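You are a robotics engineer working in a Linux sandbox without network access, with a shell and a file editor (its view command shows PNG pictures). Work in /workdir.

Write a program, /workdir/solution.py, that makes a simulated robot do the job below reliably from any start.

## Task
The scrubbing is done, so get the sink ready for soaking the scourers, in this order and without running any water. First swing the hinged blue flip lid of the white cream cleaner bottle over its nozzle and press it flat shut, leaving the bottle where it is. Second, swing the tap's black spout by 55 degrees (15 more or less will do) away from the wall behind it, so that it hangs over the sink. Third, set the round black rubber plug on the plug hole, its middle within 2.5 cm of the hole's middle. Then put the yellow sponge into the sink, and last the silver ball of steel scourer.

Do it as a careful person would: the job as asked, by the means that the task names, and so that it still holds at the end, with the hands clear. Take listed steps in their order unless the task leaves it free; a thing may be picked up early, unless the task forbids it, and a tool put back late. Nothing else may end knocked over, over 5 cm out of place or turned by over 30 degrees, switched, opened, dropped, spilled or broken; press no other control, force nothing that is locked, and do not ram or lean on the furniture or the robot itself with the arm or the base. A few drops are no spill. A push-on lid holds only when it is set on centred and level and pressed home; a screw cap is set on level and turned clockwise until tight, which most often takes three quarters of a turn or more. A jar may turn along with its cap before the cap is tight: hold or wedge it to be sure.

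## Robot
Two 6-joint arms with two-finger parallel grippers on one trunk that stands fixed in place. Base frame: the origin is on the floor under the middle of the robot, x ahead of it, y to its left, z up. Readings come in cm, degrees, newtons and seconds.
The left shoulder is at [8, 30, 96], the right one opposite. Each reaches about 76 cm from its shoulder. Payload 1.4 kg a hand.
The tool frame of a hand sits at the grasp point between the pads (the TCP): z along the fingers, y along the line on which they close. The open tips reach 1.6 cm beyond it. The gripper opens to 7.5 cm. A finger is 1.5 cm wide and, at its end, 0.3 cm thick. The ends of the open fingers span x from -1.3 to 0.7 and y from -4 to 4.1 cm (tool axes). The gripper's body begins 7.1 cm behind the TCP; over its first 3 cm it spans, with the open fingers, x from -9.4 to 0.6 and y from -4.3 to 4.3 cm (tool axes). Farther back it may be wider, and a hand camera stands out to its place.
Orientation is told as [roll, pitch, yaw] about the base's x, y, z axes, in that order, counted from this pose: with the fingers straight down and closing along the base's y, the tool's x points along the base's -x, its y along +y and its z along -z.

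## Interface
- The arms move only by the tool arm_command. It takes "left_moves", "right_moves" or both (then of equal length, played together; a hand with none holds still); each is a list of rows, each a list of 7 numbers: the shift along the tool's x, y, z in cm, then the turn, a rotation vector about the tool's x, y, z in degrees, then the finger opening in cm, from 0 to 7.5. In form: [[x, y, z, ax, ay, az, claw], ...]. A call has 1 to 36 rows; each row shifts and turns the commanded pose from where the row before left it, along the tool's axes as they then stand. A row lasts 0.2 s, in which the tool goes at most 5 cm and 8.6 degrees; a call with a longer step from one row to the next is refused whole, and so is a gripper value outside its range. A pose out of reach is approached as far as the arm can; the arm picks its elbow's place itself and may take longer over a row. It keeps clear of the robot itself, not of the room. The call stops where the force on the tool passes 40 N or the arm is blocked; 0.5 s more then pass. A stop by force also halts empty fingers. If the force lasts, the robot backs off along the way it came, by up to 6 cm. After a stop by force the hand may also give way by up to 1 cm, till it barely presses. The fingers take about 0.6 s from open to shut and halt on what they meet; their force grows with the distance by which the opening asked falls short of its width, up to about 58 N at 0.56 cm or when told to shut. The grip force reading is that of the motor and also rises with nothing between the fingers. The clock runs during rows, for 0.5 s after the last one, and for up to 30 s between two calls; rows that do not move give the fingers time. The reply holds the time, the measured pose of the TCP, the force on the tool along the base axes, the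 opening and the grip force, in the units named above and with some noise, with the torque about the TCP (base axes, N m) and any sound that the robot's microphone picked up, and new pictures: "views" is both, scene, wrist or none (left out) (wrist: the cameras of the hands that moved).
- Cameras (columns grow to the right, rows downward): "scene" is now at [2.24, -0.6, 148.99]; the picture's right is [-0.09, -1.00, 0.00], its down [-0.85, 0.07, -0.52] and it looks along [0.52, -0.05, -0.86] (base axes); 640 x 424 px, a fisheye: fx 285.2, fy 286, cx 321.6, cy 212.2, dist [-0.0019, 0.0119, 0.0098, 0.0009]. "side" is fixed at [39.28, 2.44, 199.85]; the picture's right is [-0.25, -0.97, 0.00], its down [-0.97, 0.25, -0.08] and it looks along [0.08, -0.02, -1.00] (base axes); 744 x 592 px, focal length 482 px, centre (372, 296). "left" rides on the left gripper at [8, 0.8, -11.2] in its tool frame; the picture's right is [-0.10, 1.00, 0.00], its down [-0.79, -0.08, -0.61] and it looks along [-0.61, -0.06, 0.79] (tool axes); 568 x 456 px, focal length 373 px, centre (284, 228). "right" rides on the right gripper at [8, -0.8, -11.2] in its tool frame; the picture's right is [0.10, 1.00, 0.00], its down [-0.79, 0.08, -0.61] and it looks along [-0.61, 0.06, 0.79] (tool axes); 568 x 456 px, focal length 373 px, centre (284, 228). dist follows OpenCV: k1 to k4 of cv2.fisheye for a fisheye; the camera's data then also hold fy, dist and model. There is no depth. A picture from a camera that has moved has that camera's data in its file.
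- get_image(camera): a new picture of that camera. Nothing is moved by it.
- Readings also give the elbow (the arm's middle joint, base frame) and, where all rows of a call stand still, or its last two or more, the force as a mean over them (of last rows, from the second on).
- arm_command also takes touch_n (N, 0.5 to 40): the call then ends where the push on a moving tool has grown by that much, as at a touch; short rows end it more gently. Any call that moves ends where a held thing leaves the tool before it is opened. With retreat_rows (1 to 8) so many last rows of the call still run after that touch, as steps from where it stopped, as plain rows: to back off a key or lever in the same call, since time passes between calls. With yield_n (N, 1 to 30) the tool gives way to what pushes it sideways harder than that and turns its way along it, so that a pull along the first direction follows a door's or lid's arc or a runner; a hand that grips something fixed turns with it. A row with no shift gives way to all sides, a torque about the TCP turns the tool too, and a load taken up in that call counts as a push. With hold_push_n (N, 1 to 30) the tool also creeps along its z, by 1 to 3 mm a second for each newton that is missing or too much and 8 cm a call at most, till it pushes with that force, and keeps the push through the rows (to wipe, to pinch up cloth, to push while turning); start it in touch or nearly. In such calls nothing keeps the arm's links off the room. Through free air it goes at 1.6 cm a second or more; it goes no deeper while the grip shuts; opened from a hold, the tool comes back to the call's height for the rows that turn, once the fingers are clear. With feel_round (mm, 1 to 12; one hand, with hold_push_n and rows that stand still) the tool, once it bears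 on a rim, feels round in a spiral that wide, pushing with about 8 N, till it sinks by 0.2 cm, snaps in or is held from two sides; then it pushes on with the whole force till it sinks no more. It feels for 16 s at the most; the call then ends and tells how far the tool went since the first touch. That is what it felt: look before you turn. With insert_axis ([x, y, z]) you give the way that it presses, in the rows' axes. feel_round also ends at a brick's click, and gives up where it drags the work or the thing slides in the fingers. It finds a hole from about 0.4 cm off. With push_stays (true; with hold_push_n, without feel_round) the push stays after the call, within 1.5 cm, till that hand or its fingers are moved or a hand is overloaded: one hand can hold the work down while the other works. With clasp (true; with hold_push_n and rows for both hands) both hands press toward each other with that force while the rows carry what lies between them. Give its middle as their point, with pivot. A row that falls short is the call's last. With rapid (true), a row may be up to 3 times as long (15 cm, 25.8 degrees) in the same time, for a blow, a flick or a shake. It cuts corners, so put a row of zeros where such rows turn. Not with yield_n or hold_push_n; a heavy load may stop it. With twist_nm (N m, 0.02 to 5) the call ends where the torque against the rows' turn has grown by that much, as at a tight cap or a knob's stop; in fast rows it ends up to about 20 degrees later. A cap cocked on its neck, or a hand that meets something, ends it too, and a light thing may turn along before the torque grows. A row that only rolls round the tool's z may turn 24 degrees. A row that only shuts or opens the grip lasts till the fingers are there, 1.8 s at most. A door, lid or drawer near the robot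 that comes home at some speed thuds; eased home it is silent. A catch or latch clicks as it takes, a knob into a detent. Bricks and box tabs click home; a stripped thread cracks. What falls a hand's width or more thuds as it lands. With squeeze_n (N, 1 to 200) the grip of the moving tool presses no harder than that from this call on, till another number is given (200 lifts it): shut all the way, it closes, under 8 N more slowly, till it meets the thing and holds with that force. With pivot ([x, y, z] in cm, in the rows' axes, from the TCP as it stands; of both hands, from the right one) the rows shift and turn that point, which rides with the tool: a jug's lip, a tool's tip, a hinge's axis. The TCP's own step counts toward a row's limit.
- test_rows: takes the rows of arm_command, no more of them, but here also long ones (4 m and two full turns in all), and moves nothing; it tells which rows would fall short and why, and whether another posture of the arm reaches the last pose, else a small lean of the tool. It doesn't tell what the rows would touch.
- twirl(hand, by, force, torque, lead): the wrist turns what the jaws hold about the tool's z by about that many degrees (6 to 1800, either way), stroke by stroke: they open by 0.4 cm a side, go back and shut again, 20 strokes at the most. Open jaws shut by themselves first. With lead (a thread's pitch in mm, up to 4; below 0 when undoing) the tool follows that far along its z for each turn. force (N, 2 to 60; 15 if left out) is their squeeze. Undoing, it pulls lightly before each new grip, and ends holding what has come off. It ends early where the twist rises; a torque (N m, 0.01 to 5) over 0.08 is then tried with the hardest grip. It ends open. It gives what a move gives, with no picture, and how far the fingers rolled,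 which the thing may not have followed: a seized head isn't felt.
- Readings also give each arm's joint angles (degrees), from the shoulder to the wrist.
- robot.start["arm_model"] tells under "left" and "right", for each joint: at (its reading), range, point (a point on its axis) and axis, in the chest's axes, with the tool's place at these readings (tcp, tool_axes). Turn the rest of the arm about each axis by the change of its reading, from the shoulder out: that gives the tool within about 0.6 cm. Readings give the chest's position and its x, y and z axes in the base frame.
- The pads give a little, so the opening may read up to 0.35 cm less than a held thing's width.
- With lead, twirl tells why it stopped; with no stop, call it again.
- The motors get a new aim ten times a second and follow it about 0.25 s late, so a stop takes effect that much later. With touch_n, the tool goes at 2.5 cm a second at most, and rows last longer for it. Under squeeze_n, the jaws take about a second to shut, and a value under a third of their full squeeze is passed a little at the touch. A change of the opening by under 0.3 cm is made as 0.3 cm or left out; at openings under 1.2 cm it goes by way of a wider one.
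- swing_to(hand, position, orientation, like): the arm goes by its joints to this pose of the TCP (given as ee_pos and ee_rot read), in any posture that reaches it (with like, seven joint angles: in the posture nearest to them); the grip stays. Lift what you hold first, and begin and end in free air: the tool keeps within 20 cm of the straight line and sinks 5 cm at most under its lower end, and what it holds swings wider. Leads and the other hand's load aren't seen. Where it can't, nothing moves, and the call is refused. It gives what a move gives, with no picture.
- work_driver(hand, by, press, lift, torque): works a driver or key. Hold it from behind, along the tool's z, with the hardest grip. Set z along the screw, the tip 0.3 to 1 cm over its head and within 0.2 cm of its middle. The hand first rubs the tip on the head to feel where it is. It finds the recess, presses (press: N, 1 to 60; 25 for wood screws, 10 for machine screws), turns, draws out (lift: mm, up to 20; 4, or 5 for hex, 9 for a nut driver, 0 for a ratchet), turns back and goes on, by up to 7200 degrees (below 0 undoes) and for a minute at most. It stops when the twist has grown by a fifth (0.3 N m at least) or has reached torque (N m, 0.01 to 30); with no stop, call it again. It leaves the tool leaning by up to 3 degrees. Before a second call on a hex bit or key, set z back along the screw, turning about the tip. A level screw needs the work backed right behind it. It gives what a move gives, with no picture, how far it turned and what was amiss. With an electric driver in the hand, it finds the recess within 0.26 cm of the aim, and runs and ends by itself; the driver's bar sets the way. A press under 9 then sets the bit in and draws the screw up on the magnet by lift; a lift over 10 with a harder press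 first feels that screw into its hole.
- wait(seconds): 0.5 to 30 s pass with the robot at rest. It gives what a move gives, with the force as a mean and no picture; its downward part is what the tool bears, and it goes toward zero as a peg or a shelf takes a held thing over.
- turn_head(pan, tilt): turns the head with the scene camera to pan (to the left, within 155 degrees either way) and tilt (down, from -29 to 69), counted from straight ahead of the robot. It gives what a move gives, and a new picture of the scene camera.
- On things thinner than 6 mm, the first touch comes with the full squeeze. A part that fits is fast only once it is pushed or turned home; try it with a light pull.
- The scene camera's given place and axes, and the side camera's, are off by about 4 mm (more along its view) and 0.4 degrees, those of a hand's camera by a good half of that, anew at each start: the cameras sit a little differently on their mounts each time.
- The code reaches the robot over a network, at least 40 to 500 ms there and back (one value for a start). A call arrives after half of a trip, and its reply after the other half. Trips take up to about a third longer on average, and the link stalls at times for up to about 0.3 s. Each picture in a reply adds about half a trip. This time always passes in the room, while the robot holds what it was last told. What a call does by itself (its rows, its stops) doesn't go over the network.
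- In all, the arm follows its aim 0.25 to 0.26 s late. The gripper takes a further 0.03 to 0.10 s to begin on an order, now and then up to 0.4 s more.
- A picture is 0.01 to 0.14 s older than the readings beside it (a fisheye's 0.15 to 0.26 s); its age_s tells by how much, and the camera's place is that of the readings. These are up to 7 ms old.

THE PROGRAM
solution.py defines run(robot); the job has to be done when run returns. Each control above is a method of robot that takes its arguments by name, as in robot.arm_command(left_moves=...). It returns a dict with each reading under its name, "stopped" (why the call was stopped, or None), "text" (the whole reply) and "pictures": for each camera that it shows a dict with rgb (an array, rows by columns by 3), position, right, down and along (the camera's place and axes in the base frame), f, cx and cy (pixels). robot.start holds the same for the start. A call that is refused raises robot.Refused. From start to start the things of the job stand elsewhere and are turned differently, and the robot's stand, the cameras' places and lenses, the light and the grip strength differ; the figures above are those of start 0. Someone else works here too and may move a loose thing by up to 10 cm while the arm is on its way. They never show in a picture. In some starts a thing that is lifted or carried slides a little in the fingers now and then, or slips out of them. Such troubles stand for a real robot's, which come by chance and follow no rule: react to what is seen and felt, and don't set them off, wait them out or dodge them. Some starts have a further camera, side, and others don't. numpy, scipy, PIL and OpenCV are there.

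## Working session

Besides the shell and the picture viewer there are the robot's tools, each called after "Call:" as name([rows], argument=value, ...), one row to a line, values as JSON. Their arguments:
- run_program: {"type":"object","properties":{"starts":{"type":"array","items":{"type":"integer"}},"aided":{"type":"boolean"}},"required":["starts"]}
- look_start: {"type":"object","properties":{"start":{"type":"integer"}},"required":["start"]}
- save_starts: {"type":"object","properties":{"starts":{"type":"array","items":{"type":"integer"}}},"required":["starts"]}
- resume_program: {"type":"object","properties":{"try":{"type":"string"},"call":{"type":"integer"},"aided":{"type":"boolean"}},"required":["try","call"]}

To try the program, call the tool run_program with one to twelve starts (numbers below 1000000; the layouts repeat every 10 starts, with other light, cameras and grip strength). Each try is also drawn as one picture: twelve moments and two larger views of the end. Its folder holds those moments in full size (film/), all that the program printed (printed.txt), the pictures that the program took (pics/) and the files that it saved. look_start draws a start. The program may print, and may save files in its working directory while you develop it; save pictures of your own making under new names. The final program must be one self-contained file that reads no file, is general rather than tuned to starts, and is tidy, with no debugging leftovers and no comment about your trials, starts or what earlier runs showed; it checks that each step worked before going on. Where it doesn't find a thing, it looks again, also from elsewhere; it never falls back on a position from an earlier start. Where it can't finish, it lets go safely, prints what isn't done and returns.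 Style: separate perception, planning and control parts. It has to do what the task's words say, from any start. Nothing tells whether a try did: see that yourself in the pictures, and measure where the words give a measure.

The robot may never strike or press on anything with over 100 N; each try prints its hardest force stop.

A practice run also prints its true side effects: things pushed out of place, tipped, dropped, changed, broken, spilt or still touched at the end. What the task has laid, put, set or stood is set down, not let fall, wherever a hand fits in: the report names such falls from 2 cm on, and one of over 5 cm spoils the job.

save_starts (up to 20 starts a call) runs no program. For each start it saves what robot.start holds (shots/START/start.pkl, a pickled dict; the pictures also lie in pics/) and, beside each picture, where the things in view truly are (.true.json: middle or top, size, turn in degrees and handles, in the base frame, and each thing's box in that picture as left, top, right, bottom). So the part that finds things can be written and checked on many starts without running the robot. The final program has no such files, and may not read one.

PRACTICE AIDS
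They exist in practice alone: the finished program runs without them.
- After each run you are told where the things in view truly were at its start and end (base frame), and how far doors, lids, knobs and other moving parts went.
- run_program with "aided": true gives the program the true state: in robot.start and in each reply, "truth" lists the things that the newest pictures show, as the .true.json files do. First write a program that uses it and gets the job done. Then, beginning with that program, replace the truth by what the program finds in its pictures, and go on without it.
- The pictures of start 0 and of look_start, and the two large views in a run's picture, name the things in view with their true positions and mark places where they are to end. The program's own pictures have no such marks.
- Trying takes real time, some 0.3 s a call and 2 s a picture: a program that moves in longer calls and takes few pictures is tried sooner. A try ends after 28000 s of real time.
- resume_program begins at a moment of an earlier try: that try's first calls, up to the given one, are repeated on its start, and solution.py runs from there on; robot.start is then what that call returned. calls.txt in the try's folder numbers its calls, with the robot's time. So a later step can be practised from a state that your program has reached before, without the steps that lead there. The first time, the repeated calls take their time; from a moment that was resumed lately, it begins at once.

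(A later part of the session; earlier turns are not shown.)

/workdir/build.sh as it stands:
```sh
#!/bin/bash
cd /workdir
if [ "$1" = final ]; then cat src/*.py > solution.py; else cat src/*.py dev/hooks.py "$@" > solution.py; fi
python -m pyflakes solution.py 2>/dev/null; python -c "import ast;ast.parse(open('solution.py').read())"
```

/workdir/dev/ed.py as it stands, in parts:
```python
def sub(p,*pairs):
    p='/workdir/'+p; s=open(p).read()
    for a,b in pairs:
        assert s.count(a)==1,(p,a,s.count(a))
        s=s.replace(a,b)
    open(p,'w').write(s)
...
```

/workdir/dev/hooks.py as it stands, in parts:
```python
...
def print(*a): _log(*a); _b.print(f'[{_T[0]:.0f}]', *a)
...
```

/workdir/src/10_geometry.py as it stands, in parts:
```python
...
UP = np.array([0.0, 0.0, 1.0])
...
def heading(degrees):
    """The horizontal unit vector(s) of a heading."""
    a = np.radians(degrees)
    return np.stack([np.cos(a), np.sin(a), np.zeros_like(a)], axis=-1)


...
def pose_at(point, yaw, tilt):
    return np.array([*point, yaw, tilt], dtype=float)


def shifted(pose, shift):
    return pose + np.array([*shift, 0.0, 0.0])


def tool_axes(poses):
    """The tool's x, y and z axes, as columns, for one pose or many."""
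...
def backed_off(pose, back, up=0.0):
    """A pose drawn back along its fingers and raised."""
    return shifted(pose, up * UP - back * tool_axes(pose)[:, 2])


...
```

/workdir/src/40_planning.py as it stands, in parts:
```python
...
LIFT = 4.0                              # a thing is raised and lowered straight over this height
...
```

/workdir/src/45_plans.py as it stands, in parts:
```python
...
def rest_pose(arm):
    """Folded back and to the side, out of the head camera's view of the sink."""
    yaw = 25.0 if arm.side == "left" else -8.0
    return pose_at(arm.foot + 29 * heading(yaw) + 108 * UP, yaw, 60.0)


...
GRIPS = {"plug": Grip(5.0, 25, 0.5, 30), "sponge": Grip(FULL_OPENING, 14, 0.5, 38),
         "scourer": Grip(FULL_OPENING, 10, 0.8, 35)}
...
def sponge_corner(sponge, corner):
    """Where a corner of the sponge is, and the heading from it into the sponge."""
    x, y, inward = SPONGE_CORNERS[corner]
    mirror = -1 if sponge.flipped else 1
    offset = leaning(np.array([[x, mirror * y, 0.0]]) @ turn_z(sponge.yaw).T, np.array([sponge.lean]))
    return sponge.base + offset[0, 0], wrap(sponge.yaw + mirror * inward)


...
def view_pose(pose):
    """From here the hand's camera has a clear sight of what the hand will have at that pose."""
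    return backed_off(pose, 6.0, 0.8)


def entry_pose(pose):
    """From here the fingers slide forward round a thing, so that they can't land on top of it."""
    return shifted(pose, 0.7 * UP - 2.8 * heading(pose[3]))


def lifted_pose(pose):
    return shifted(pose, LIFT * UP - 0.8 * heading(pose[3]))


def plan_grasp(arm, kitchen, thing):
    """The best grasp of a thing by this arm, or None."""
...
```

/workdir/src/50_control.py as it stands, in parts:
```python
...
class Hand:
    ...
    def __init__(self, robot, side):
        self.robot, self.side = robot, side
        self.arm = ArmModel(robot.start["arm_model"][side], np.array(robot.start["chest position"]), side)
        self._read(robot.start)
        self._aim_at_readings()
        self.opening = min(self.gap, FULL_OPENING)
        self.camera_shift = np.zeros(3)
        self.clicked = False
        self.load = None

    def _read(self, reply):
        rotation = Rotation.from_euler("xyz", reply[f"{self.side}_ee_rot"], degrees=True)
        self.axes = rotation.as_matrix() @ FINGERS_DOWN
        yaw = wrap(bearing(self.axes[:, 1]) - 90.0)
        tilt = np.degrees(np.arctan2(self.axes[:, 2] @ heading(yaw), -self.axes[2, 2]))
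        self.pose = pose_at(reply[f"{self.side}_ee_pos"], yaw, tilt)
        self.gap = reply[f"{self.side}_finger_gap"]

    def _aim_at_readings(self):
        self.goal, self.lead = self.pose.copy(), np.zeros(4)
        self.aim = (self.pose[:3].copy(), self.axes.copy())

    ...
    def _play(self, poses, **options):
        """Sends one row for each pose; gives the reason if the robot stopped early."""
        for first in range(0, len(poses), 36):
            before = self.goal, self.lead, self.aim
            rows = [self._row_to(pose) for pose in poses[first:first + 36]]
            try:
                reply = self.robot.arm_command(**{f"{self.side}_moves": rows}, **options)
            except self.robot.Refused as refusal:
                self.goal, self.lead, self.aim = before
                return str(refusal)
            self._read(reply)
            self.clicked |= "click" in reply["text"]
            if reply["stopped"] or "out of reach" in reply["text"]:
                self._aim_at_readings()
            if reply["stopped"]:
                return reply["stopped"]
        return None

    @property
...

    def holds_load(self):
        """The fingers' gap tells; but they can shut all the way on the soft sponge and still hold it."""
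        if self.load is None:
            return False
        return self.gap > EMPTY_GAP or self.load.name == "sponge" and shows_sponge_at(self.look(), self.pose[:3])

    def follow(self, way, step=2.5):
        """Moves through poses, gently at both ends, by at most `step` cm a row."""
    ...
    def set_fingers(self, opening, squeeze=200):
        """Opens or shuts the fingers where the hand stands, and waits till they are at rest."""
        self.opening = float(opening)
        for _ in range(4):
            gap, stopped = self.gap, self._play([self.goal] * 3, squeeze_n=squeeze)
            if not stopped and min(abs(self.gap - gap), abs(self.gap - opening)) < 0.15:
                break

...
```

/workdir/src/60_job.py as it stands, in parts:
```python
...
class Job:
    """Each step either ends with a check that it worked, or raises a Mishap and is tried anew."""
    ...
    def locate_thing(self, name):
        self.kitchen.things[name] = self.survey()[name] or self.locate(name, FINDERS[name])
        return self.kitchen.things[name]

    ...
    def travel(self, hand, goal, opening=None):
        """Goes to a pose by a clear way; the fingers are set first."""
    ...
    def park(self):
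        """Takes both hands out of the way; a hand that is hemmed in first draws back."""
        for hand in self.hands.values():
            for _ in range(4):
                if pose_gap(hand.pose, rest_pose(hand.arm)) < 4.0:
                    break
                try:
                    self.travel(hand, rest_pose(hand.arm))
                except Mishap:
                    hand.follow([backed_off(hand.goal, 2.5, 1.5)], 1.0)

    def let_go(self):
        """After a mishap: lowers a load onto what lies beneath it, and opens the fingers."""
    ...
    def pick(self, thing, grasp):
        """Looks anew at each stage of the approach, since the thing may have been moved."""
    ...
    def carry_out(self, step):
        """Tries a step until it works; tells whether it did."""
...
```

View /workdir/tmp/m.png

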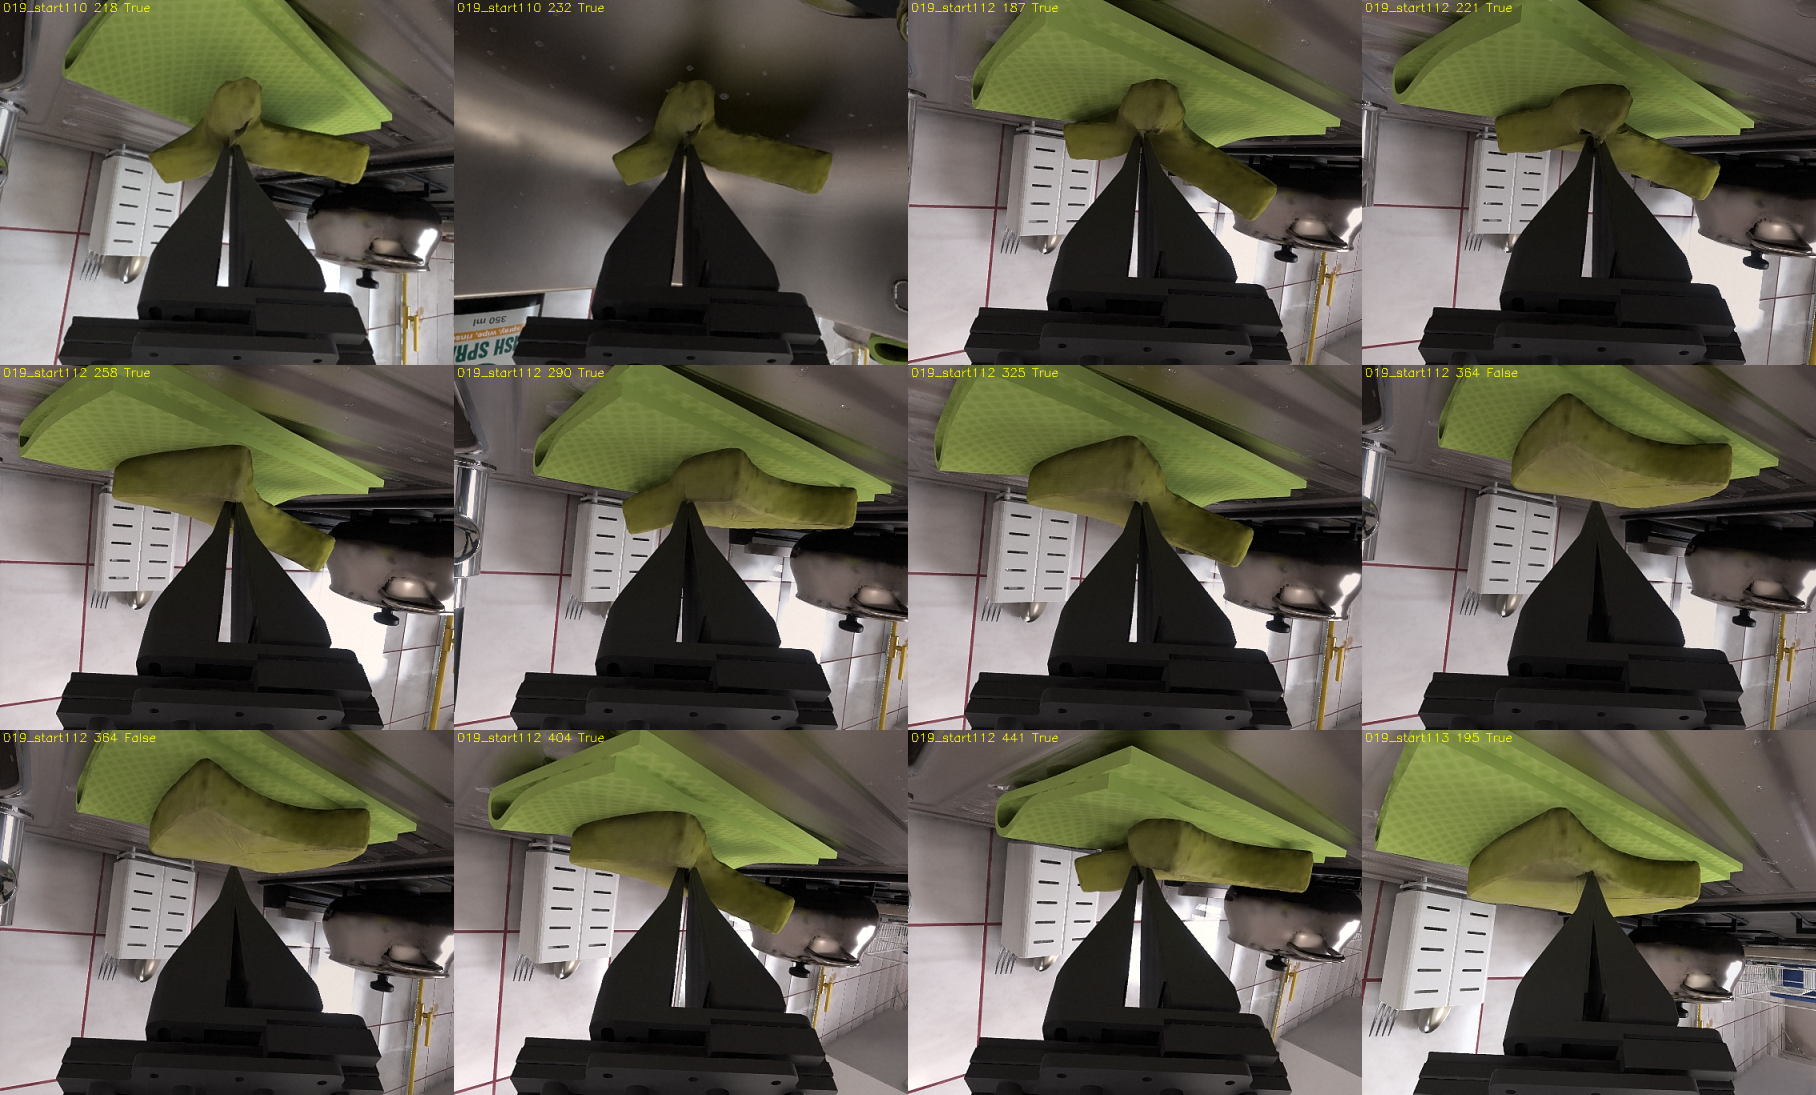

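```bash
cd /workdir && awk '/\[16[0-9]\]/{f=1} f' runs/019_start113/log.txt | sed 's/  */ /g' | cut -c1-210 | head -75; ls runs/019_start113 runs/019_start113/film
```

```text
[162] right [ 59.33 -31.41 81.47 46.58 34.3 ] short [-0.02 0.14 0.3 ] gap 5.02 grip 0.0 F [0.4, 0.7, -2.2] 
[163] right [ 59.39 -31.44 81.72 46.67 34.5 ] short [-0.08 0.17 0.05] gap 7.5 grip 0.1 F [4.9, -0.4, -1.1] 
[166] right [ 60.09 -29.68 80.05 32.2 30.3 ] short [-0.29 0.01 -0.15] gap 7.5 grip 0.0 F [-6.5, 0.3, 1.1] 
 [166] fit_plug -> [ 61.9 -28.48 72.74] yaw 0 q=[0.74, 0.71]
[172] right [ 34.67 -34.05 108.17 -7.94 59.9 ] short [ 0.04 0.01 -0.17] gap 7.5 grip 0.1 F [0.5, -1.3, 0.0] 
 [172] find_plug -> [ 62.45 -28.99 72.3 ] yaw 0 q=[]
 [172] find_sponge -> [64.81 3.98 86.4 ] yaw -180 q=[0.89, 0.89]
 [172] find_scourer -> [43.07 5.71 86. ] yaw 0 q=[]
 [172] plan_place -> (array([ 73.31, -21.65, 72.3 ]), 37.0676076291075, 50) q=[]
 [172] plan_transfer -> (Grasp(side='right', yaw=np.float64(42.09189773052617), tilt=48, corner=3), True) q=[]
[180] right [59.14 -2.3 93.47 41.32 47.9 ] short [-0.12 0.19 -0.16] gap 7.5 grip 0.1 F [-12.3, -6.0, -3.0] 
 [180] fit_sponge -> [63.7 4.37 88.65] yaw -178 q=[0.88]
[183] right [59.38 -0.66 91.83 42.55 48.1 ] short [-0.15 -0.01 -0.31] gap 7.5 grip 0.0 F [-6.5, -3.4, 0.1] 
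 [183] fit_sponge -> [63.39 4.47 88.69] yaw -175 q=[0.89]
[187] right [61.39 1.19 91.18 42.7 48.2 ] short [-0.25 0.01 -0.33] gap 7.5 grip 0.1 F [-8.5, -4.7, -0.3] 
 [187] fit_sponge -> [63.56 4.8 88.55] yaw -171 q=[0.89]
[195] right [61.6 1.61 91.46 42.4 49.2 ] short [-0.46 -0.41 -0.61] gap 0.0 grip 31.8 F [8.2, 3.5, 1.8] 
Starting the step anew: the fingers have no firm hold of the sponge
 [195] shows_sponge_at -> True q=[]
[197] right [61.75 1.77 90.8 42.47 49.9 ] short [-0.61 -0.57 -0.84] gap 0.0 grip 32.3 F [11.9, 5.8, 4.8] 
[200] right [62.25 1.91 91.73 42.47 51.5 ] short [-1.11 -0.71 -1.77] gap 7.5 grip 0.2 F [-5.4, -2.2, -0.1] ["right hand out of reach, approached as far as the arm can: row 1 (row 1: the arm can't take that pose
[206] right [ 33.58 -34.54 105.97 -8.27 60. ] short [1.13 0.5 2.03] gap 7.5 grip 0.2 F [0.7, 0.8, 2.1] 
 [206] find_plug -> [ 62.45 -28.99 72.3 ] yaw 0 q=[]
 [206] find_sponge -> [63.93 -2.15 86.4 ] yaw 12 q=[0.92, 0.9]
 [206] find_scourer -> [43.07 5.71 86. ] yaw 0 q=[]
 [206] plan_place -> (array([ 73.32, -23.78, 72.3 ]), 20.279243863923796, 45) q=[]
 [206] plan_transfer -> (Grasp(side='right', yaw=np.float64(44.27246219879217), tilt=42, corner=0), True) q=[]
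[214] right [58.19 -9.74 91.32 43.63 41.7 ] short [1.19 0.67 2.44] gap 7.5 grip 0.1 F [-11.2, -5.6, -2.0] 
 [214] fit_sponge -> [62.96 -1.74 88.33] yaw 9 q=[0.94]
[218] right [57.92 -8.17 88.72 44.63 41.8 ] short [1.15 0.44 2.3 ] gap 7.5 grip 0.1 F [0.7, -0.3, 1.4] 
 [218] fit_sponge -> [61.66 -2.63 88.46] yaw 11 q=[0.94]
[222] right [58.61 -7.51 88.62 44.6 41.3 ] short [1.29 0.8 1.99] gap 7.5 grip 0.0 F [-7.1, -3.3, 0.9] 
 [222] fit_sponge -> [61.56 -2.66 88.44] yaw 11 q=[0.94]
[230] right [59.36 -7.26 88.93 44.05 42.81] short [0.54 0.55 1.68] gap 1.52 grip 8.6 F [-1.2, -0.5, 2.1] 
[231] right [59.36 -7.25 88.93 44.05 42.81] short [0.54 0.54 1.68] gap 1.52 grip 8.6 F [-0.3, -1.2, 2.3] 
[234] right [58.18 -7.99 91.76 43.93 41. ] short [1.15 0.72 2.85] gap 1.41 grip 11.6 F [0.7, 1.0, -1.9] 
 [234] shows_sponge_at -> True q=[]
 [234] plan_place -> (array([ 71.3 , -19.54, 72.3 ]), 39.10023433718777, 45) q=[]
[243] right [ 67.08 -25.03 76.1 39.2 45.4 ] short [0.95 0.58 1.71] gap 1.21 grip 10.8 F [-11.4, -0.2, 3.8] 
[245] right [ 68.49 -24.85 75.81 39.31 48.4 ] short [-0.46 0.4 -0.5 ] gap 1.21 grip 9.7 F [-5.8, 0.1, 7.5] 
 [245] shows_sponge_at -> False q=[]
[247] right [ 69.08 -24.74 75.75 39.55 49.54] short [-1.05 0.29 -1.29] gap 1.21 grip 9.9 F [-8.4, -0.2, 7.8] 
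[249] right [ 69.3 -24.55 75.68 39.71 50.16] short [-1.27 0.1 -1.22] gap 7.48 grip 0.1 F [-3.2, -0.3, 6.9] 
[252] right [ 63.36 -27.49 76.77 39.65 44.81] short [1.38 0.36 2.73] gap 7.48 grip 0.1 F [5.9, 1.1, -2.7] 
[258] right [ 33.59 -34.34 105.99 -7.61 59.9 ] short [1.12 0.3 2.01] gap 7.48 grip 0.1 F [0.2, -2.4, 0.1] 
 [258] find_plug -> None q=[]
 [258] find_sponge -> [ 71.2 -20.63 72.7 ] yaw -175 F q=[0.74, 0.74]
 [258] find_scourer -> [43.07 5.71 86. ] yaw 0 q=[]
 [258] find_plug -> None q=[]
 [258] find_sponge -> [ 71.07 -20.61 72.7 ] yaw -176 F q=[0.73, 0.73]
 [258] find_scourer -> [43.07 5.71 86. ] yaw 0 q=[]
 [258] plan_place -> (array([ 69.39, -36.55, 72.3 ]), -5.897993473037814, 40) q=[]
 [258] plan_transfer -> (Grasp(side='right', yaw=43.927877520078205, tilt=39, corner=0), True) q=[]
[268] right [38.88 2.27 91.39 43.69 38.3 ] short [1.25 0.62 2.57] gap 7.48 grip 0.1 F [-4.6, -5.9, -1.3] 
 [268] fit_scourer -> [42.24 5.89 87.29] yaw 0 q=[1.55, 1.44]
[271] right [38.83 3.06 88.86 44.12 38.6 ] short [1.18 0.67 1.63] gap 7.46 grip 0.0 F [-0.4, -3.0, 7.8] 
 [271] fit_scourer -> [42.23 5.97 86.99] yaw 0 q=[1.15, 0.98]
[274] right [39.1 3.21 88.69 44.76 33.8 ] short [2.92 2.55 0.8 ] gap 7.46 grip 0.0 F [-9.8, -12.1, 12.4] 
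 [274] fit_scourer -> [42.3 5.88 86.86] yaw 0 q=[1.32, 1.2]
[281] right [40.27 5.08 88.74 44.42 38.02] short [1.75 0.68 0.75] gap 0.0 grip 8.8 F [-5.0, -4.8, 8.8] 
Starting the step anew: the fingers have no firm hold of the scourer
[283] right [41.29 4.17 88.83 42.94 38.31] short [0.73 1.59 0.66] gap 3.98 grip 0.0 F [-2.0, -5.5, 9.1] 
[289] right [ 33.58 -34.59 105.89 -8.32 59.9 ] short [1.13 0.55 2.11] gap 4.0 grip 0.0 F [0.6, 1.6, -1.7] 
 [289] find_plug -> None q=[]
 [289] find_sponge -> [ 71.28 -20.6 72.7 ] yaw -174 F q=[0.74, 0.74]
 [289] find_scourer -> [44.85 8.12 86. ] yaw 0 q=[]
 [289] plan_place -> (array([ 69.39, -36.55, 72.3 ]), -5.897993473037814, 40) q=[]
 [289] plan_transfer -> (Grasp(side='right', yaw=59.44902973744397, tilt=42, corner=0), True) q=[]
[293] right [ 33.57 -34.6 105.97 -8.32 60.2 ] short [1.14 0.56 2.03] gap 7.5 grip 0.0 F [0.3, 1.6, 0.4] 
[299] right [41.52 3.75 91.3 58.96 41.4 ] short [1.14 0.66 2.46] gap 7.5 grip 0.1 F [-4.7, -3.9, -0.9] 
 [299] fit_scourer -> [43.8 9.56 87.5 ] yaw 0 q=[1.24, 1.22]
[302] right [41.03 5.89 88.87 59.6 41.6 ] short [1.19 1. 1.83] gap 7.48 grip 0.0 F [-4.2, -6.9, 4.4] 
 [302] fit_scourer -> [43.72 9.69 88.24] yaw 0 q=[0.99, 0.88]
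[305] right [42.08 8.16 88.89 59.68 40.31] short [1.49 1.27 1.85] gap 7.5 grip 0.1 F [-6.4, -8.4, 3.4] 
 [305] fit_scourer -> [43.33 9.62 88.87] yaw 0 q=[0.97, 1.02]
runs/019_start113:
calls.txt
film
film.png
fits.pkl
log.txt
pics
printed.txt
solution.py

runs/019_start113/film:
00_0s.png
01_130s.png
02_344s.png
03_385s.png
04_442s.png
05_475s.png
06_505s.png
07_516s.png
08_544s.png
09_566s.png
10_571s.png
11_590s.png
```

```bash
cd /workdir && grep -h "out of reach" runs/*/log.txt | sed 's/  */ /g' | cut -c1-700 | head -12; echo; grep -h -i "stop" runs/01[5-9]*/log.txt | sed 's/  */ /g' | cut -c1-400 | head -20
```

```text
Starting the step anew: the spout is out of reach
Starting the step anew: the spout is out of reach
Starting the step anew: the spout is out of reach
Starting the step anew: the spout is out of reach
Starting the step anew: the spout is out of reach
Starting the step anew: the spout is out of reach
Starting the step anew: the spout is out of reach
Starting the step anew: the spout is out of reach
Starting the step anew: the spout is out of reach
Starting the step anew: the spout is out of reach
Starting the step anew: the spout is out of reach
Starting the step anew: the spout is out of reach

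[153] right [46.66 17.1 93.35 63.92 47. ] short [0. 0.31 0.87] gap 0.0 grip 39.5 F [0.6, 2.7, -0.3] stopped in row 8 (right hand): the held thing left the tool; the commanded pose is now the measured one ['stopped in row 8 (right hand): the held thing left the tool; the commanded pose is now the measured one']
Starting the step anew: stopped in row 8 (right hand): the held thing left the tool; the commanded pose is now the measured one
[362] right [61.17 4.72 92.02 29.27 50.3 ] short [0.07 0.1 0.65] gap 0.0 grip 4.5 F [1.2, -0.3, -1.5] stopped in row 8 (right hand): the held thing left the tool; the commanded pose is now the measured one ['stopped in row 8 (right hand): the held thing left the tool; the commanded pose is now the measured one']
Starting the step anew: stopped in row 8 (right hand): the held thing left the tool; the commanded pose is now the measured one
[196] right [47.07 19.2 90.62 63.89 52.4 ] short [-0.27 -0.38 -0.55] gap 0.07 grip 0.1 F [0.9, 0.6, -0.4] stopped in row 3 (right hand): the held thing left the tool; the commanded pose is now the measured one ['stopped in row 3 (right hand): the held thing left the tool; the commanded pose is now the measured one']
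[230] right [46.25 18.19 93.54 63.7 50.4 ] short [0.03 0.02 0.52] gap 0.0 grip 5.8 F [1.1, 1.6, -0.6] stopped in row 8 (right hand): the held thing left the tool; the commanded pose is now the measured one ['stopped in row 8 (right hand): the held thing left the tool; the commanded pose is now the measured one']
Starting the step anew: stopped in row 8 (right hand): the held thing left the tool; the commanded pose is now the measured one
[210] right [61.92 10.85 88.82 32.3 54.8 ] short [-0.19 -0.17 -0.02] gap 0.0 grip 0.0 F [-1.1, 0.1, -0.7] stopped in row 1 (right hand): the held thing left the tool; the commanded pose is now the measured one ['stopped in row 1 (right hand): the held thing left the tool; the commanded pose is now the measured one']
```

```bash
cd /workdir && grep -h "hand out of reach" runs/*/log.txt runs/*/printed.txt | sed 's/  */ /g' | cut -c1-900 | head -12; echo; grep -h -i "stopped in" runs/*/printed.txt | sed 's/  */ /g' | sed 's/.*stopped in/stopped in/' | cut -c1-300 | sort | uniq -c | sort -rn | head -20
```

```text
[200] right [62.25 1.91 91.73 42.47 51.5 ] short [-1.11 -0.71 -1.77] gap 7.5 grip 0.2 F [-5.4, -2.2, -0.1] ["right hand out of reach, approached as far as the arm can: row 1 (row 1: the arm can't take that pose from this posture; short by 0.0 cm and 4.0 degrees)"]
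 ['right hand out of reach, approached as far as the arm can: row 5 (row 5: joint 4 at its end (1 is at the shoulder); short by 2.6 cm and 0.0 degrees)', "right joints allow a turn about the tool's z of: [120.0, -120.0]"]
 ['right hand out of reach, approached as far as the arm can: row 1 (row 1: joint 4 at its end (1 is at the shoulder); short by 0.4 cm and 0.0 degrees)', "right joints allow a turn about the tool's z of: [120.0, -120.0]"]
 ['right hand out of reach, approached as far as the arm can: row 1 (row 1: joint 4 at its end (1 is at the shoulder); short by 0.5 cm and 0.0 degrees)', "right joints allow a turn about the tool's z of: [120.0, -120.0]"]
 ['left hand out of reach, approached as far as the arm can: row 9 (row 9: joint 4 at its end (1 is at the shoulder); short by 0.7 cm and 2.0 degrees)']

      3 stopped in row 8 (right hand): the held thing left the tool; the commanded pose is now the measured one
      2 stopped in row 1 (right hand): the held thing left the tool; the commanded pose is now the measured one']
      2 stopped in row 1 (right hand): the held thing left the tool; the commanded pose is now the measured one
      1 stopped in row 24 (right hand): the held thing left the tool; the commanded pose is now the measured one
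      1 stopped in row 2 (right hand): the held thing left the tool; the commanded pose is now the measured one']
      1 stopped in row 2 (right hand): the held thing left the tool; the commanded pose is now the measured one
```

```bash
cd /workdir && cat dev/ed.py && python - <<'E'
import sys; sys.path.insert(0,'dev')
from ed import *
sub('src/50_control.py',
("""        self._read(robot.start)
        self._aim_at_readings()
""","""        self._read(robot.start)
        self._aim_at_readings()
"""),
("""            if reply["stopped"] or "out of reach" in reply["text"]:
                self._aim_at_readings()
            if reply["stopped"]:
                return reply["stopped"]
""","""            if reply["stopped"]:
                self._aim_at_readings()
                return reply["stopped"]
"""),
("""    def holds_load(self):
""","""    def true_up(self):
        \"\"\"In free air: takes out the drift that a pose out of reach leaves in the robot's own aim.\"\"\"
        drift = Rotation.from_matrix(self.axes @ tool_axes(self.goal).T)
        if np.linalg.norm(self.shortfall) > 0.6 or np.degrees(drift.magnitude()) > 1.5:
            self.aim = (self.aim[0] - self.shortfall, drift.as_matrix() @ self.aim[1])
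            self._play([self.goal])

    def holds_load(self):
"""))
sub('src/60_job.py',
("""                    self.travel(hand, rest_pose(hand.arm))
                except""","""                    self.travel(hand, rest_pose(hand.arm))
                    hand.true_up()
                except"""))
E
grep -h "right \[ *3[34]\.[0-9]* *-3[34]" runs/019_start11[0269]/log.txt | sed 's/  */ /g' | cut -c1-100 | awk '{print $6,$7,$8,$9,$10,$11,$12,$13}' | head -50
```

```text
def sub(p,*pairs):
    p='/workdir/'+p; s=open(p).read()
    for a,b in pairs:
        assert s.count(a)==1,(p,a,s.count(a))
        s=s.replace(a,b)
    open(p,'w').write(s)
def cut(p,a,b,new):
    p='/workdir/'+p; s=open(p).read(); i=s.index(a); j=s.index(b,i)
    open(p,'w').write(s[:i]+new+s[j:])
108.08 -8.11 60.2 ] short [ 0.13 0.01
108.25 -8.11 60.4 ] short [ 0.1 0.
107.73 -8.34 59.4 ] short [-0.06 0.07 0.27]
107.73 -8.44 59.4 ] short [-0.06 0.11 0.27]
108.26 -8.26 60.6 ] short [ 0.17 0.12
108.45 -8.26 60.7 ] short [ 0.25 0.07
108.27 -7.54 60.6 ] short [-0.09 0. -0.27]
108.47 -7.67 60.9 ] short [-0. -0.03 -0.47]
108.06 -8.51 60.5 ] short [ 0.11 0.03
108.31 -7.55 60.6 ] short [ 0.02 0.07
108.16 -7.36 60.3 ] short [-0.03 -0.04 -0.16]
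108.05 -8.4 60.2 ] short [ 0.02 0.21
108.05 -8.49 60.2 ] short [ 0.13 0.13
108.18 -8.4 60.5 ] short [ 0.11 0.14
107.86 -8.73 59.6 ] short [-0.08 0.07 0.14]
107.76 -8.55 59.6 ] short [-0.12 0.08 0.24]
108.4 -8.5 60.3 ] short [ 0.02 0.1
108.34 -8.5 60.3 ] short [ 0.12 0.08
108.23 -8.09 60.3 ] short [-0.01 0.09 -0.23]
108.28 -8.09 60.5 ] short [ 0.04 0.09
108.24 -8.09 60.5 ] short [ 0.11 0.02
108.32 -8.47 60.4 ] short [ 0.01 0.29
108.2 -8.63 60.3 ] short [ 0.04 0.18
108.21 -8.61 60.2 ] short [ 0.19 0.13
108.35 -8.61 60.5 ] short [ 0.02 0.13
108.23 -8.55 60.5 ] short [ 0.17 0.14
108.12 -8.3 60.5 ] short [ 0.2 0.15
108.11 -8.44 60.5 ] short [ 0.21 0.17
108.17 -8.33 60.6 ] short [ 0.15 0.18
107.97 -8.3 60.4 ] short [0.29 0.19 0.03]
108.19 -7.93 60.3 ] short [ 0.15 0.06
108.26 -8.11 60.4 ] short [ 0.16 0.08
107.61 -8.08 59.6 ] short [-0.08 0.21 0.39]
107.6 -8.31 59.6 ] short [-0.07 0.22 0.4
108.1 -8.16 60.6 ] short [ 0.17 0.09
108.09 -8.25 60.6 ] short [ 0.17 0.09
107.94 -8.43 60.1 ] short [0.17 0.27 0.06]
108.05 -8.15 60.4 ] short [ 0.24 0.3
107.79 -8.27 60.3 ] short [0.16 0.03 0.21]
107.84 -8.33 60.4 ] short [0.17 0.05 0.16]
107.99 -8.23 60.5 ] short [0.06 0.2 0.01]
107.98 -8.46 60.6 ] short [0.1 0.2 0.02]
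108.33 -8.26 60.2 ] short [ 0.19 -0.08
108.33 -8.46 60.2 ] short [ 0.23 0.02
108.33 -8.21 60.3 ] short [ 0.21 -0.02
108.36 -8.2 60.3 ] short [ 0.2 -0.03
108.09 -8.18 60.1 ] short [ 0.16 0.32
108.01 -8.24 60. ] short [ 0.06 0.01
108.28 -8.29 60.4 ] short [ 0.07 0.15
108.25 -8.39 60.1 ] short [ 0.05 0.16
```

```bash
cd /workdir && sed -i 's/np.linalg.norm(self.shortfall) > 0.6 or np.degrees(drift.magnitude()) > 1.5/np.linalg.norm(self.shortfall) > 0.7 or np.degrees(drift.magnitude()) > 2.0/' src/50_control.py && cat > dev/x_sp.py <<'E'

_P = dict(depth=3.2, up=2.1)
_gp = grasp_pose
def grasp_pose(thing, grasp):
    if thing.name != "sponge": return _gp(thing, grasp)
    tip, inward = sponge_corner(thing, grasp.corner)
    return pose_at(tip + _P['depth'] * heading(inward) - 0.5 * heading(grasp.yaw) + _P['up'] * UP, grasp.yaw, grasp.tilt)
def _run(robot):
    job = Job(robot); job.carry_out(job.get_ready)
    GRIPS['sponge'].least_gap = -1
    home = None
    for squeeze, depth, up in [(30, 3.2, 1.7), (14, 3.2, 1.7), (50, 3.2, 1.7), (30, 2.5, 1.7), (30, 3.8, 1.7), (7, 3.2, 1.7)]:
        GRIPS['sponge'].squeeze = squeeze; _P.update(depth=depth, up=up)
        try:
            job.park()
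            thing = job.locate_thing('sponge')
            grasp = plan_grasp(job.hands['right'].arm, job.kitchen, thing)
            hand = job.pick(thing, grasp)
            g = [hand.gap]; start = shifted(hand.goal, -LIFT * UP + 0.8 * heading(hand.goal[3]))
            if home is None: home = start
            hand.follow([backed_off(hand.goal, 3, 3)], 1.8); up_pose = hand.goal
            for _ in range(2):
                hand.follow([shifted(up_pose, [0, -14, 0]) - [0, 0, 0, 10, 10], up_pose], 2.5); g.append(hand.gap)
            hand._read(robot.wait(seconds=8)); g.append(hand.gap)
            print('RESULT', squeeze, depth, up, 'tilt', grasp.tilt, g, hand.holds_load())
            back = start.copy(); back[:2] = home[:2]; back[3] = home[3]
            hand.follow([lifted_pose(back), shifted(back, 0.3 * UP)], 0.8)
            hand.set_fingers(7.5); hand.load = None
            hand.follow([entry_pose(hand.goal), view_pose(hand.goal)], 0.8)
        except Mishap as m:
            print('RESULT', squeeze, depth, up, 'FAIL', m); job.let_go()
E
./build.sh dev/x_sp.py
```

```text
(no output)
```

Call:
run_program(starts=[112,116,110])

```text
start 112: the program crashed; ended at 202 s after 72 calls; force stops 0; side effects: none; picture: runs/020_start112/film.png
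truly, at the start (base frame, cm): cream cleaner flip lid middle [49.8, 21.5, 108.2], turned to 120.0 degrees (shut 0.0, open 150.0); tap spout middle [82.8, -17.4, 110.6], turned to 55.0 degrees (shut -100.0, open 60.0); sink plug middle [44.0, 1.4, 87.5], turned -80.0 degrees; plug hole top [61.5, -23.7, 71.8], turned -90.0 degrees; sponge middle [63.3, 8.6, 88.0]; sink top [63.8, -23.8, 72.4], turned -90.0 degrees; steel scourer middle [42.5, 9.5, 87.7]; oven knob middle [33.7, 37.5, 79.0], turned to 0.0 degrees (shut 0.0, open 240.0); cream cleaner middle [46.5, 21.5, 96.3], turned -90.0 degrees; pan support middle [50.5, 44.9, 86.2], turned -90.0 degrees; back right ring knob middle [33.7, 61.5, 79.0], turned to 0.0 degrees (shut 0.0, open 160.0); sponge cloth middle [63.1, 7.6, 86.5], its own corners [[57.5, 16.7, 86.2], [56.9, -1.2, 86.2], [57.7, -1.0, 86.6], [58.3, 16.8, 86.6]], 53% lying open; right sink cupboard door middle [37.3, -29.8, 46.4], turned to 0.0 degrees (shut 0.0, open 88.0)
truly, at the end (base frame, cm): cream cleaner flip lid middle [49.8, 21.5, 108.2], turned to 120.0 degrees (shut 0.0, open 150.0); tap spout middle [82.8, -17.4, 110.6], turned to 55.0 degrees (shut -100.0, open 60.0); sink plug middle [44.0, 1.4, 87.5], turned -80.0 degrees; plug hole top [61.5, -23.7, 71.8], turned -90.0 degrees; sponge middle [64.2, 9.9, 87.9]; sink top [63.8, -23.8, 72.4], turned -90.0 degrees; steel scourer middle [42.5, 9.5, 87.7]; cream cleaner middle [46.5, 21.5, 96.3], turned -90.0 degrees; small burner cap middle [50.5, 44.9, 86.4], turned -90.0 degrees; pan support middle [50.5, 44.9, 86.2], turned -90.0 degrees; oven knob middle [33.7, 37.5, 79.0], turned to 0.0 degrees (shut 0.0, open 240.0); back right ring knob middle [33.7, 61.5, 79.0], turned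 to 0.0 degrees (shut 0.0, open 160.0); front right ring knob middle [33.7, 69.0, 79.0], turned to 0.0 degrees (shut 0.0, open 160.0); pan support middle [50.5, 75.9, 86.2], turned -90.0 degrees
truly, parts that move: cream cleaner flip lid turns from 0 (shut) to 150 (open) degrees: 120 at the start, 120 to 120 on the way, 120 at the end; tap spout turns from -100 (shut) to 60 (open) degrees: 55 at the start, 55 to 55 on the way, 55 at the end; oven knob turns from 0 (shut) to 240 (open) degrees: 0 at the start, 0 to 0 on the way, 0 at the end; back right ring knob turns from 0 (shut) to 160 (open) degrees: 0 at the start, 0 to 0 on the way, 0 at the end; right sink cupboard door turns from 0 (shut) to 88 (open) degrees: 0 at the start, 0 to 0 on the way, 0 at the end; front right ring knob turns from 0 (shut) to 160 (open) degrees: 0 at the start, 0 to 0 on the way, 0 at the end; tap heat knob turns from 0 (shut) to 95 (open) degrees: -0 at the start, -0 to -0 on the way, -0 at the end; tap lever turns from 0 (shut) to 30 (open) degrees: 0 at the start, 0 to 0 on the way, 0 at the end
[66] RESULT 30 3.2 1.7 tilt 51 [0.1, 0.1, 0.1, 0.1] True
[128] RESULT 14 3.2 1.7 tilt 51 [1.5, 1.38, 1.38, 1.38] True
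[188] RESULT 50 3.2 1.7 tilt 51 [0.5, 0.0, 0.0, 0.0] True
Traceback (most recent call last):
  File "solution.py", line 1692, in run
    try: _run(robot)
         ~~~~^^^^^^^
  File "solution.py", line 1711, in _run
    hand = job.pick(thing, grasp)
  File "solution.py", line 1520, in pick
    hand, grip = self.hands[grasp.side], GRIPS[thing.name]
                            ^^^^^^^^^^
AttributeError: 'NoneType' object has no attribute 'side'

start 116: the program ran to its end; ended at 158 s after 62 calls; force stops 0; side effects: none; picture: runs/020_start116/film.png
truly, at the start (base frame, cm): cream cleaner flip lid middle [45.2, 25.9, 108.2], turned to 120.0 degrees (shut 0.0, open 150.0); tap spout middle [77.8, -12.4, 110.6], turned to 55.0 degrees (shut -100.0, open 60.0); sink plug middle [47.2, 17.8, 87.5], turned -99.0 degrees; plug hole top [56.5, -18.7, 71.8], turned -90.0 degrees; sponge middle [58.3, 13.6, 88.0]; sink top [58.8, -18.8, 72.4], turned -90.0 degrees; steel scourer middle [37.5, 14.5, 87.7]; small burner cap middle [45.5, 49.9, 86.4], turned -90.0 degrees; pan support middle [45.5, 49.9, 86.2], turned -90.0 degrees; oven knob middle [28.7, 42.5, 79.0], turned to 0.0 degrees (shut 0.0, open 240.0); cream cleaner middle [42.0, 26.7, 96.3], turned -104.0 degrees; pan support middle [71.0, 49.9, 86.2], turned -90.0 degrees; belly pot middle [71.0, 49.9, 92.7], turned -138.0 degrees; sponge cloth middle [58.1, 12.6, 86.5], its own corners [[52.5, 21.7, 86.2], [51.9, 3.8, 86.2], [52.7, 4.0, 86.6], [53.3, 21.8, 86.6]], 53% lying open; pot lid middle [71.0, 49.9, 99.5], turned -90.0 degrees; hand soap bottle middle [79.9, -32.6, 92.1], turned -90.0 degrees
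truly, at the end (base frame, cm): cream cleaner flip lid middle [45.2, 25.9, 108.2], turned to 120.0 degrees (shut 0.0, open 150.0); tap spout middle [77.8, -12.4, 110.6], turned to 55.0 degrees (shut -100.0, open 60.0); sink plug middle [42.9, 20.1, 87.5], turned -99.0 degrees; plug hole top [56.5, -18.7, 71.8], turned -90.0 degrees; sponge middle [54.5, 13.2, 88.1]; sink top [58.8, -18.8, 72.4], turned -90.0 degrees; steel scourer middle [37.5, 14.5, 87.7]; cream cleaner middle [42.0, 26.7, 96.3], turned -104.0 degrees; small burner cap middle [45.5, 49.9, 86.4], turned -90.0 degrees; pan support middle [45.5, 49.9, 86.2], turned -90.0 degrees; oven knob middle [28.7, 42.5, 79.0], turned to 0.0 degrees (shut 0.0, open 240.0); sponge cloth middle [52.7, 20.2, 86.5], its own corners [[48.1, 29.7, 86.2], [45.8, 12.0, 86.2], [46.4, 12.1, 86.6], [48.9, 29.7, 86.6]], 52% lying open; back right ring knob middle [28.7, 66.5, 79.0], turned to 0.0 degrees (shut 0.0, open 160.0); pot lid middle [71.0, 49.9, 99.5], turned -90.0 degrees; front right ring knob middle [28.7, 74.0, 79.0], turned to 0.0 degrees (shut 0.0, open 160.0); belly pot middle [71.0, 49.9, 92.7], turned -138.0 degrees
truly, parts that move: cream cleaner flip lid turns from 0 (shut) to 150 (open) degrees: 120 at the start, 120 to 120 on the way, 120 at the end; tap spout turns from -100 (shut) to 60 (open) degrees: 55 at the start, 55 to 55 on the way, 55 at the end; oven knob turns from 0 (shut) to 240 (open) degrees: 0 at the start, 0 to 0 on the way, 0 at the end; hand soap pump slides from 0 (shut) to 11 (open) mm: -0 at the start, -0 to -0 on the way, -0 at the end; right sink cupboard door turns from 0 (shut) to 88 (open) degrees: 0 at the start, 0 to 0 on the way, 0 at the end; back right ring knob turns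 from 0 (shut) to 160 (open) degrees: 0 at the start, 0 to 0 on the way, 0 at the end; front right ring knob turns from 0 (shut) to 160 (open) degrees: 0 at the start, 0 to 0 on the way, 0 at the end; tap heat knob turns from 0 (shut) to 95 (open) degrees: -0 at the start, -0 to -0 on the way, -0 at the end
[72] RESULT 30 3.2 1.7 tilt 51 [0.0, 0.0, 0.0, 0.0] True
[137] RESULT 14 3.2 1.7 tilt 39 [0.32, 0.31, 0.3, 0.3] True
[152] RESULT 50 3.2 1.7 FAIL row 1 steps farther than a row can; nothing moved
[152] RESULT 30 2.5 1.7 FAIL row 1 steps farther than a row can; nothing moved
[152] RESULT 30 3.8 1.7 FAIL row 1 steps farther than a row can; nothing moved
[152] RESULT 7 3.2 1.7 FAIL row 1 steps farther than a row can; nothing moved

start 110: the program ran to its end; ended at 410 s after 136 calls; force stops 0; side effects: none; picture: runs/020_start110/film.png
truly, at the start (base frame, cm): cream cleaner flip lid middle [44.8, 21.5, 108.2], turned to 120.0 degrees (shut 0.0, open 150.0); tap spout middle [77.8, -17.4, 110.6], turned to 55.0 degrees (shut -100.0, open 60.0); sink plug middle [40.7, 0.8, 87.5], turned -100.0 degrees; plug hole top [56.5, -23.7, 71.8], turned -90.0 degrees; sponge middle [58.3, 8.6, 88.0]; sink top [58.8, -23.8, 72.4], turned -90.0 degrees; steel scourer middle [37.5, 9.5, 87.7]; cream cleaner middle [41.5, 21.5, 96.3], turned -90.0 degrees; small burner cap middle [45.5, 44.9, 86.4], turned -90.0 degrees; pan support middle [45.5, 44.9, 86.2], turned -90.0 degrees; sponge cloth middle [58.1, 7.6, 86.5], its own corners [[52.5, 16.7, 86.2], [51.9, -1.2, 86.2], [52.7, -1.0, 86.6], [53.3, 16.8, 86.6]], 53% lying open; oven knob middle [28.7, 37.5, 79.0], turned to 0.0 degrees (shut 0.0, open 240.0); pan support middle [71.0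, 44.9, 86.2], turned -90.0 degrees; belly pot middle [71.0, 44.9, 92.7], turned -138.0 degrees; pot lid middle [71.0, 44.9, 99.5], turned -90.0 degrees; back right ring knob middle [28.7, 61.5, 79.0], turned to 0.0 degrees (shut 0.0, open 160.0)
truly, at the end (base frame, cm): cream cleaner flip lid middle [44.8, 21.5, 108.2], turned to 120.0 degrees (shut 0.0, open 150.0); tap spout middle [77.8, -17.4, 110.6], turned to 55.0 degrees (shut -100.0, open 60.0); sink plug middle [40.7, 0.8, 87.5], turned -100.0 degrees; plug hole top [56.5, -23.7, 71.8], turned -90.0 degrees; sponge middle [59.3, 9.2, 87.1]; sink top [58.8, -23.8, 72.4], turned -90.0 degrees; steel scourer middle [37.5, 9.5, 87.7]; sponge cloth middle [71.3, -0.7, 86.3], its own corners [[64.4, 7.3, 86.2], [66.9, -9.5, 82.7], [67.7, -9.9, 84.3], [65.1, 7.4, 86.6]], 50% lying open; cream cleaner middle [41.5, 21.5, 96.3], turned -90.0 degrees; tap heat knob middle [74.7, -6.0, 92.6], turned to -0.0 degrees (shut 0.0, open 95.0); small burner cap middle [45.5, 44.9, 86.4], turned -90.0 degrees; pan support middle [45.5, 44.9, 86.2], turned -90.0 degrees; tap lever middle [74.9, -10.3, 96.1], turned to 0.0 degrees (shut 0.0, open 30.0); oven knob middle [28.7, 37.5, 79.0], turned to 0.0 degrees (shut 0.0, open 240.0); cutlery holder middle [84.1, 10.4, 92.7], turned -93.0 degrees; fork middle [84.6, 7.9, 95.7], turned -22.0 degrees
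truly, parts that move: cream cleaner flip lid turns from 0 (shut) to 150 (open) degrees: 120 at the start, 120 to 120 on the way, 120 at the end; tap spout turns from -100 (shut) to 60 (open) degrees: 55 at the start, 55 to 55 on the way, 55 at the end; oven knob turns from 0 (shut) to 240 (open) degrees: 0 at the start, 0 to 0 on the way, 0 at the end; back right ring knob turns from 0 (shut) to 160 (open) degrees: 0 at the start, 0 to 0 on the way, 0 at the end; front right ring knob turns from 0 (shut) to 160 (open) degrees: 0 at the start, 0 to 0 on the way, 0 at the end; tap lever turns from 0 (shut) to 30 (open) degrees: 0 at the start, 0 to 0 on the way, 0 at the end; tap heat knob turns from 0 (shut) to 95 (open) degrees: -0 at the start, -0 to -0 on the way, -0 at the end
[74] RESULT 30 3.2 1.7 tilt 39 [0.1, 0.0, 0.0, 0.0] True
[141] RESULT 14 3.2 1.7 tilt 39 [1.02, 0.03, 0.03, 0.03] True
[203] RESULT 50 3.2 1.7 tilt 39 [0.14, 0.14, 0.14, 0.1] True
[267] RESULT 30 2.5 1.7 tilt 39 [0.54, 0.54, 0.54, 0.54] True
[332] RESULT 30 3.8 1.7 tilt 42 [0.24, 0.2, 0.2, 0.2] True
[400] RESULT 7 3.2 1.7 tilt 39 [2.24, 2.21, 2.21, 2.21] True
```

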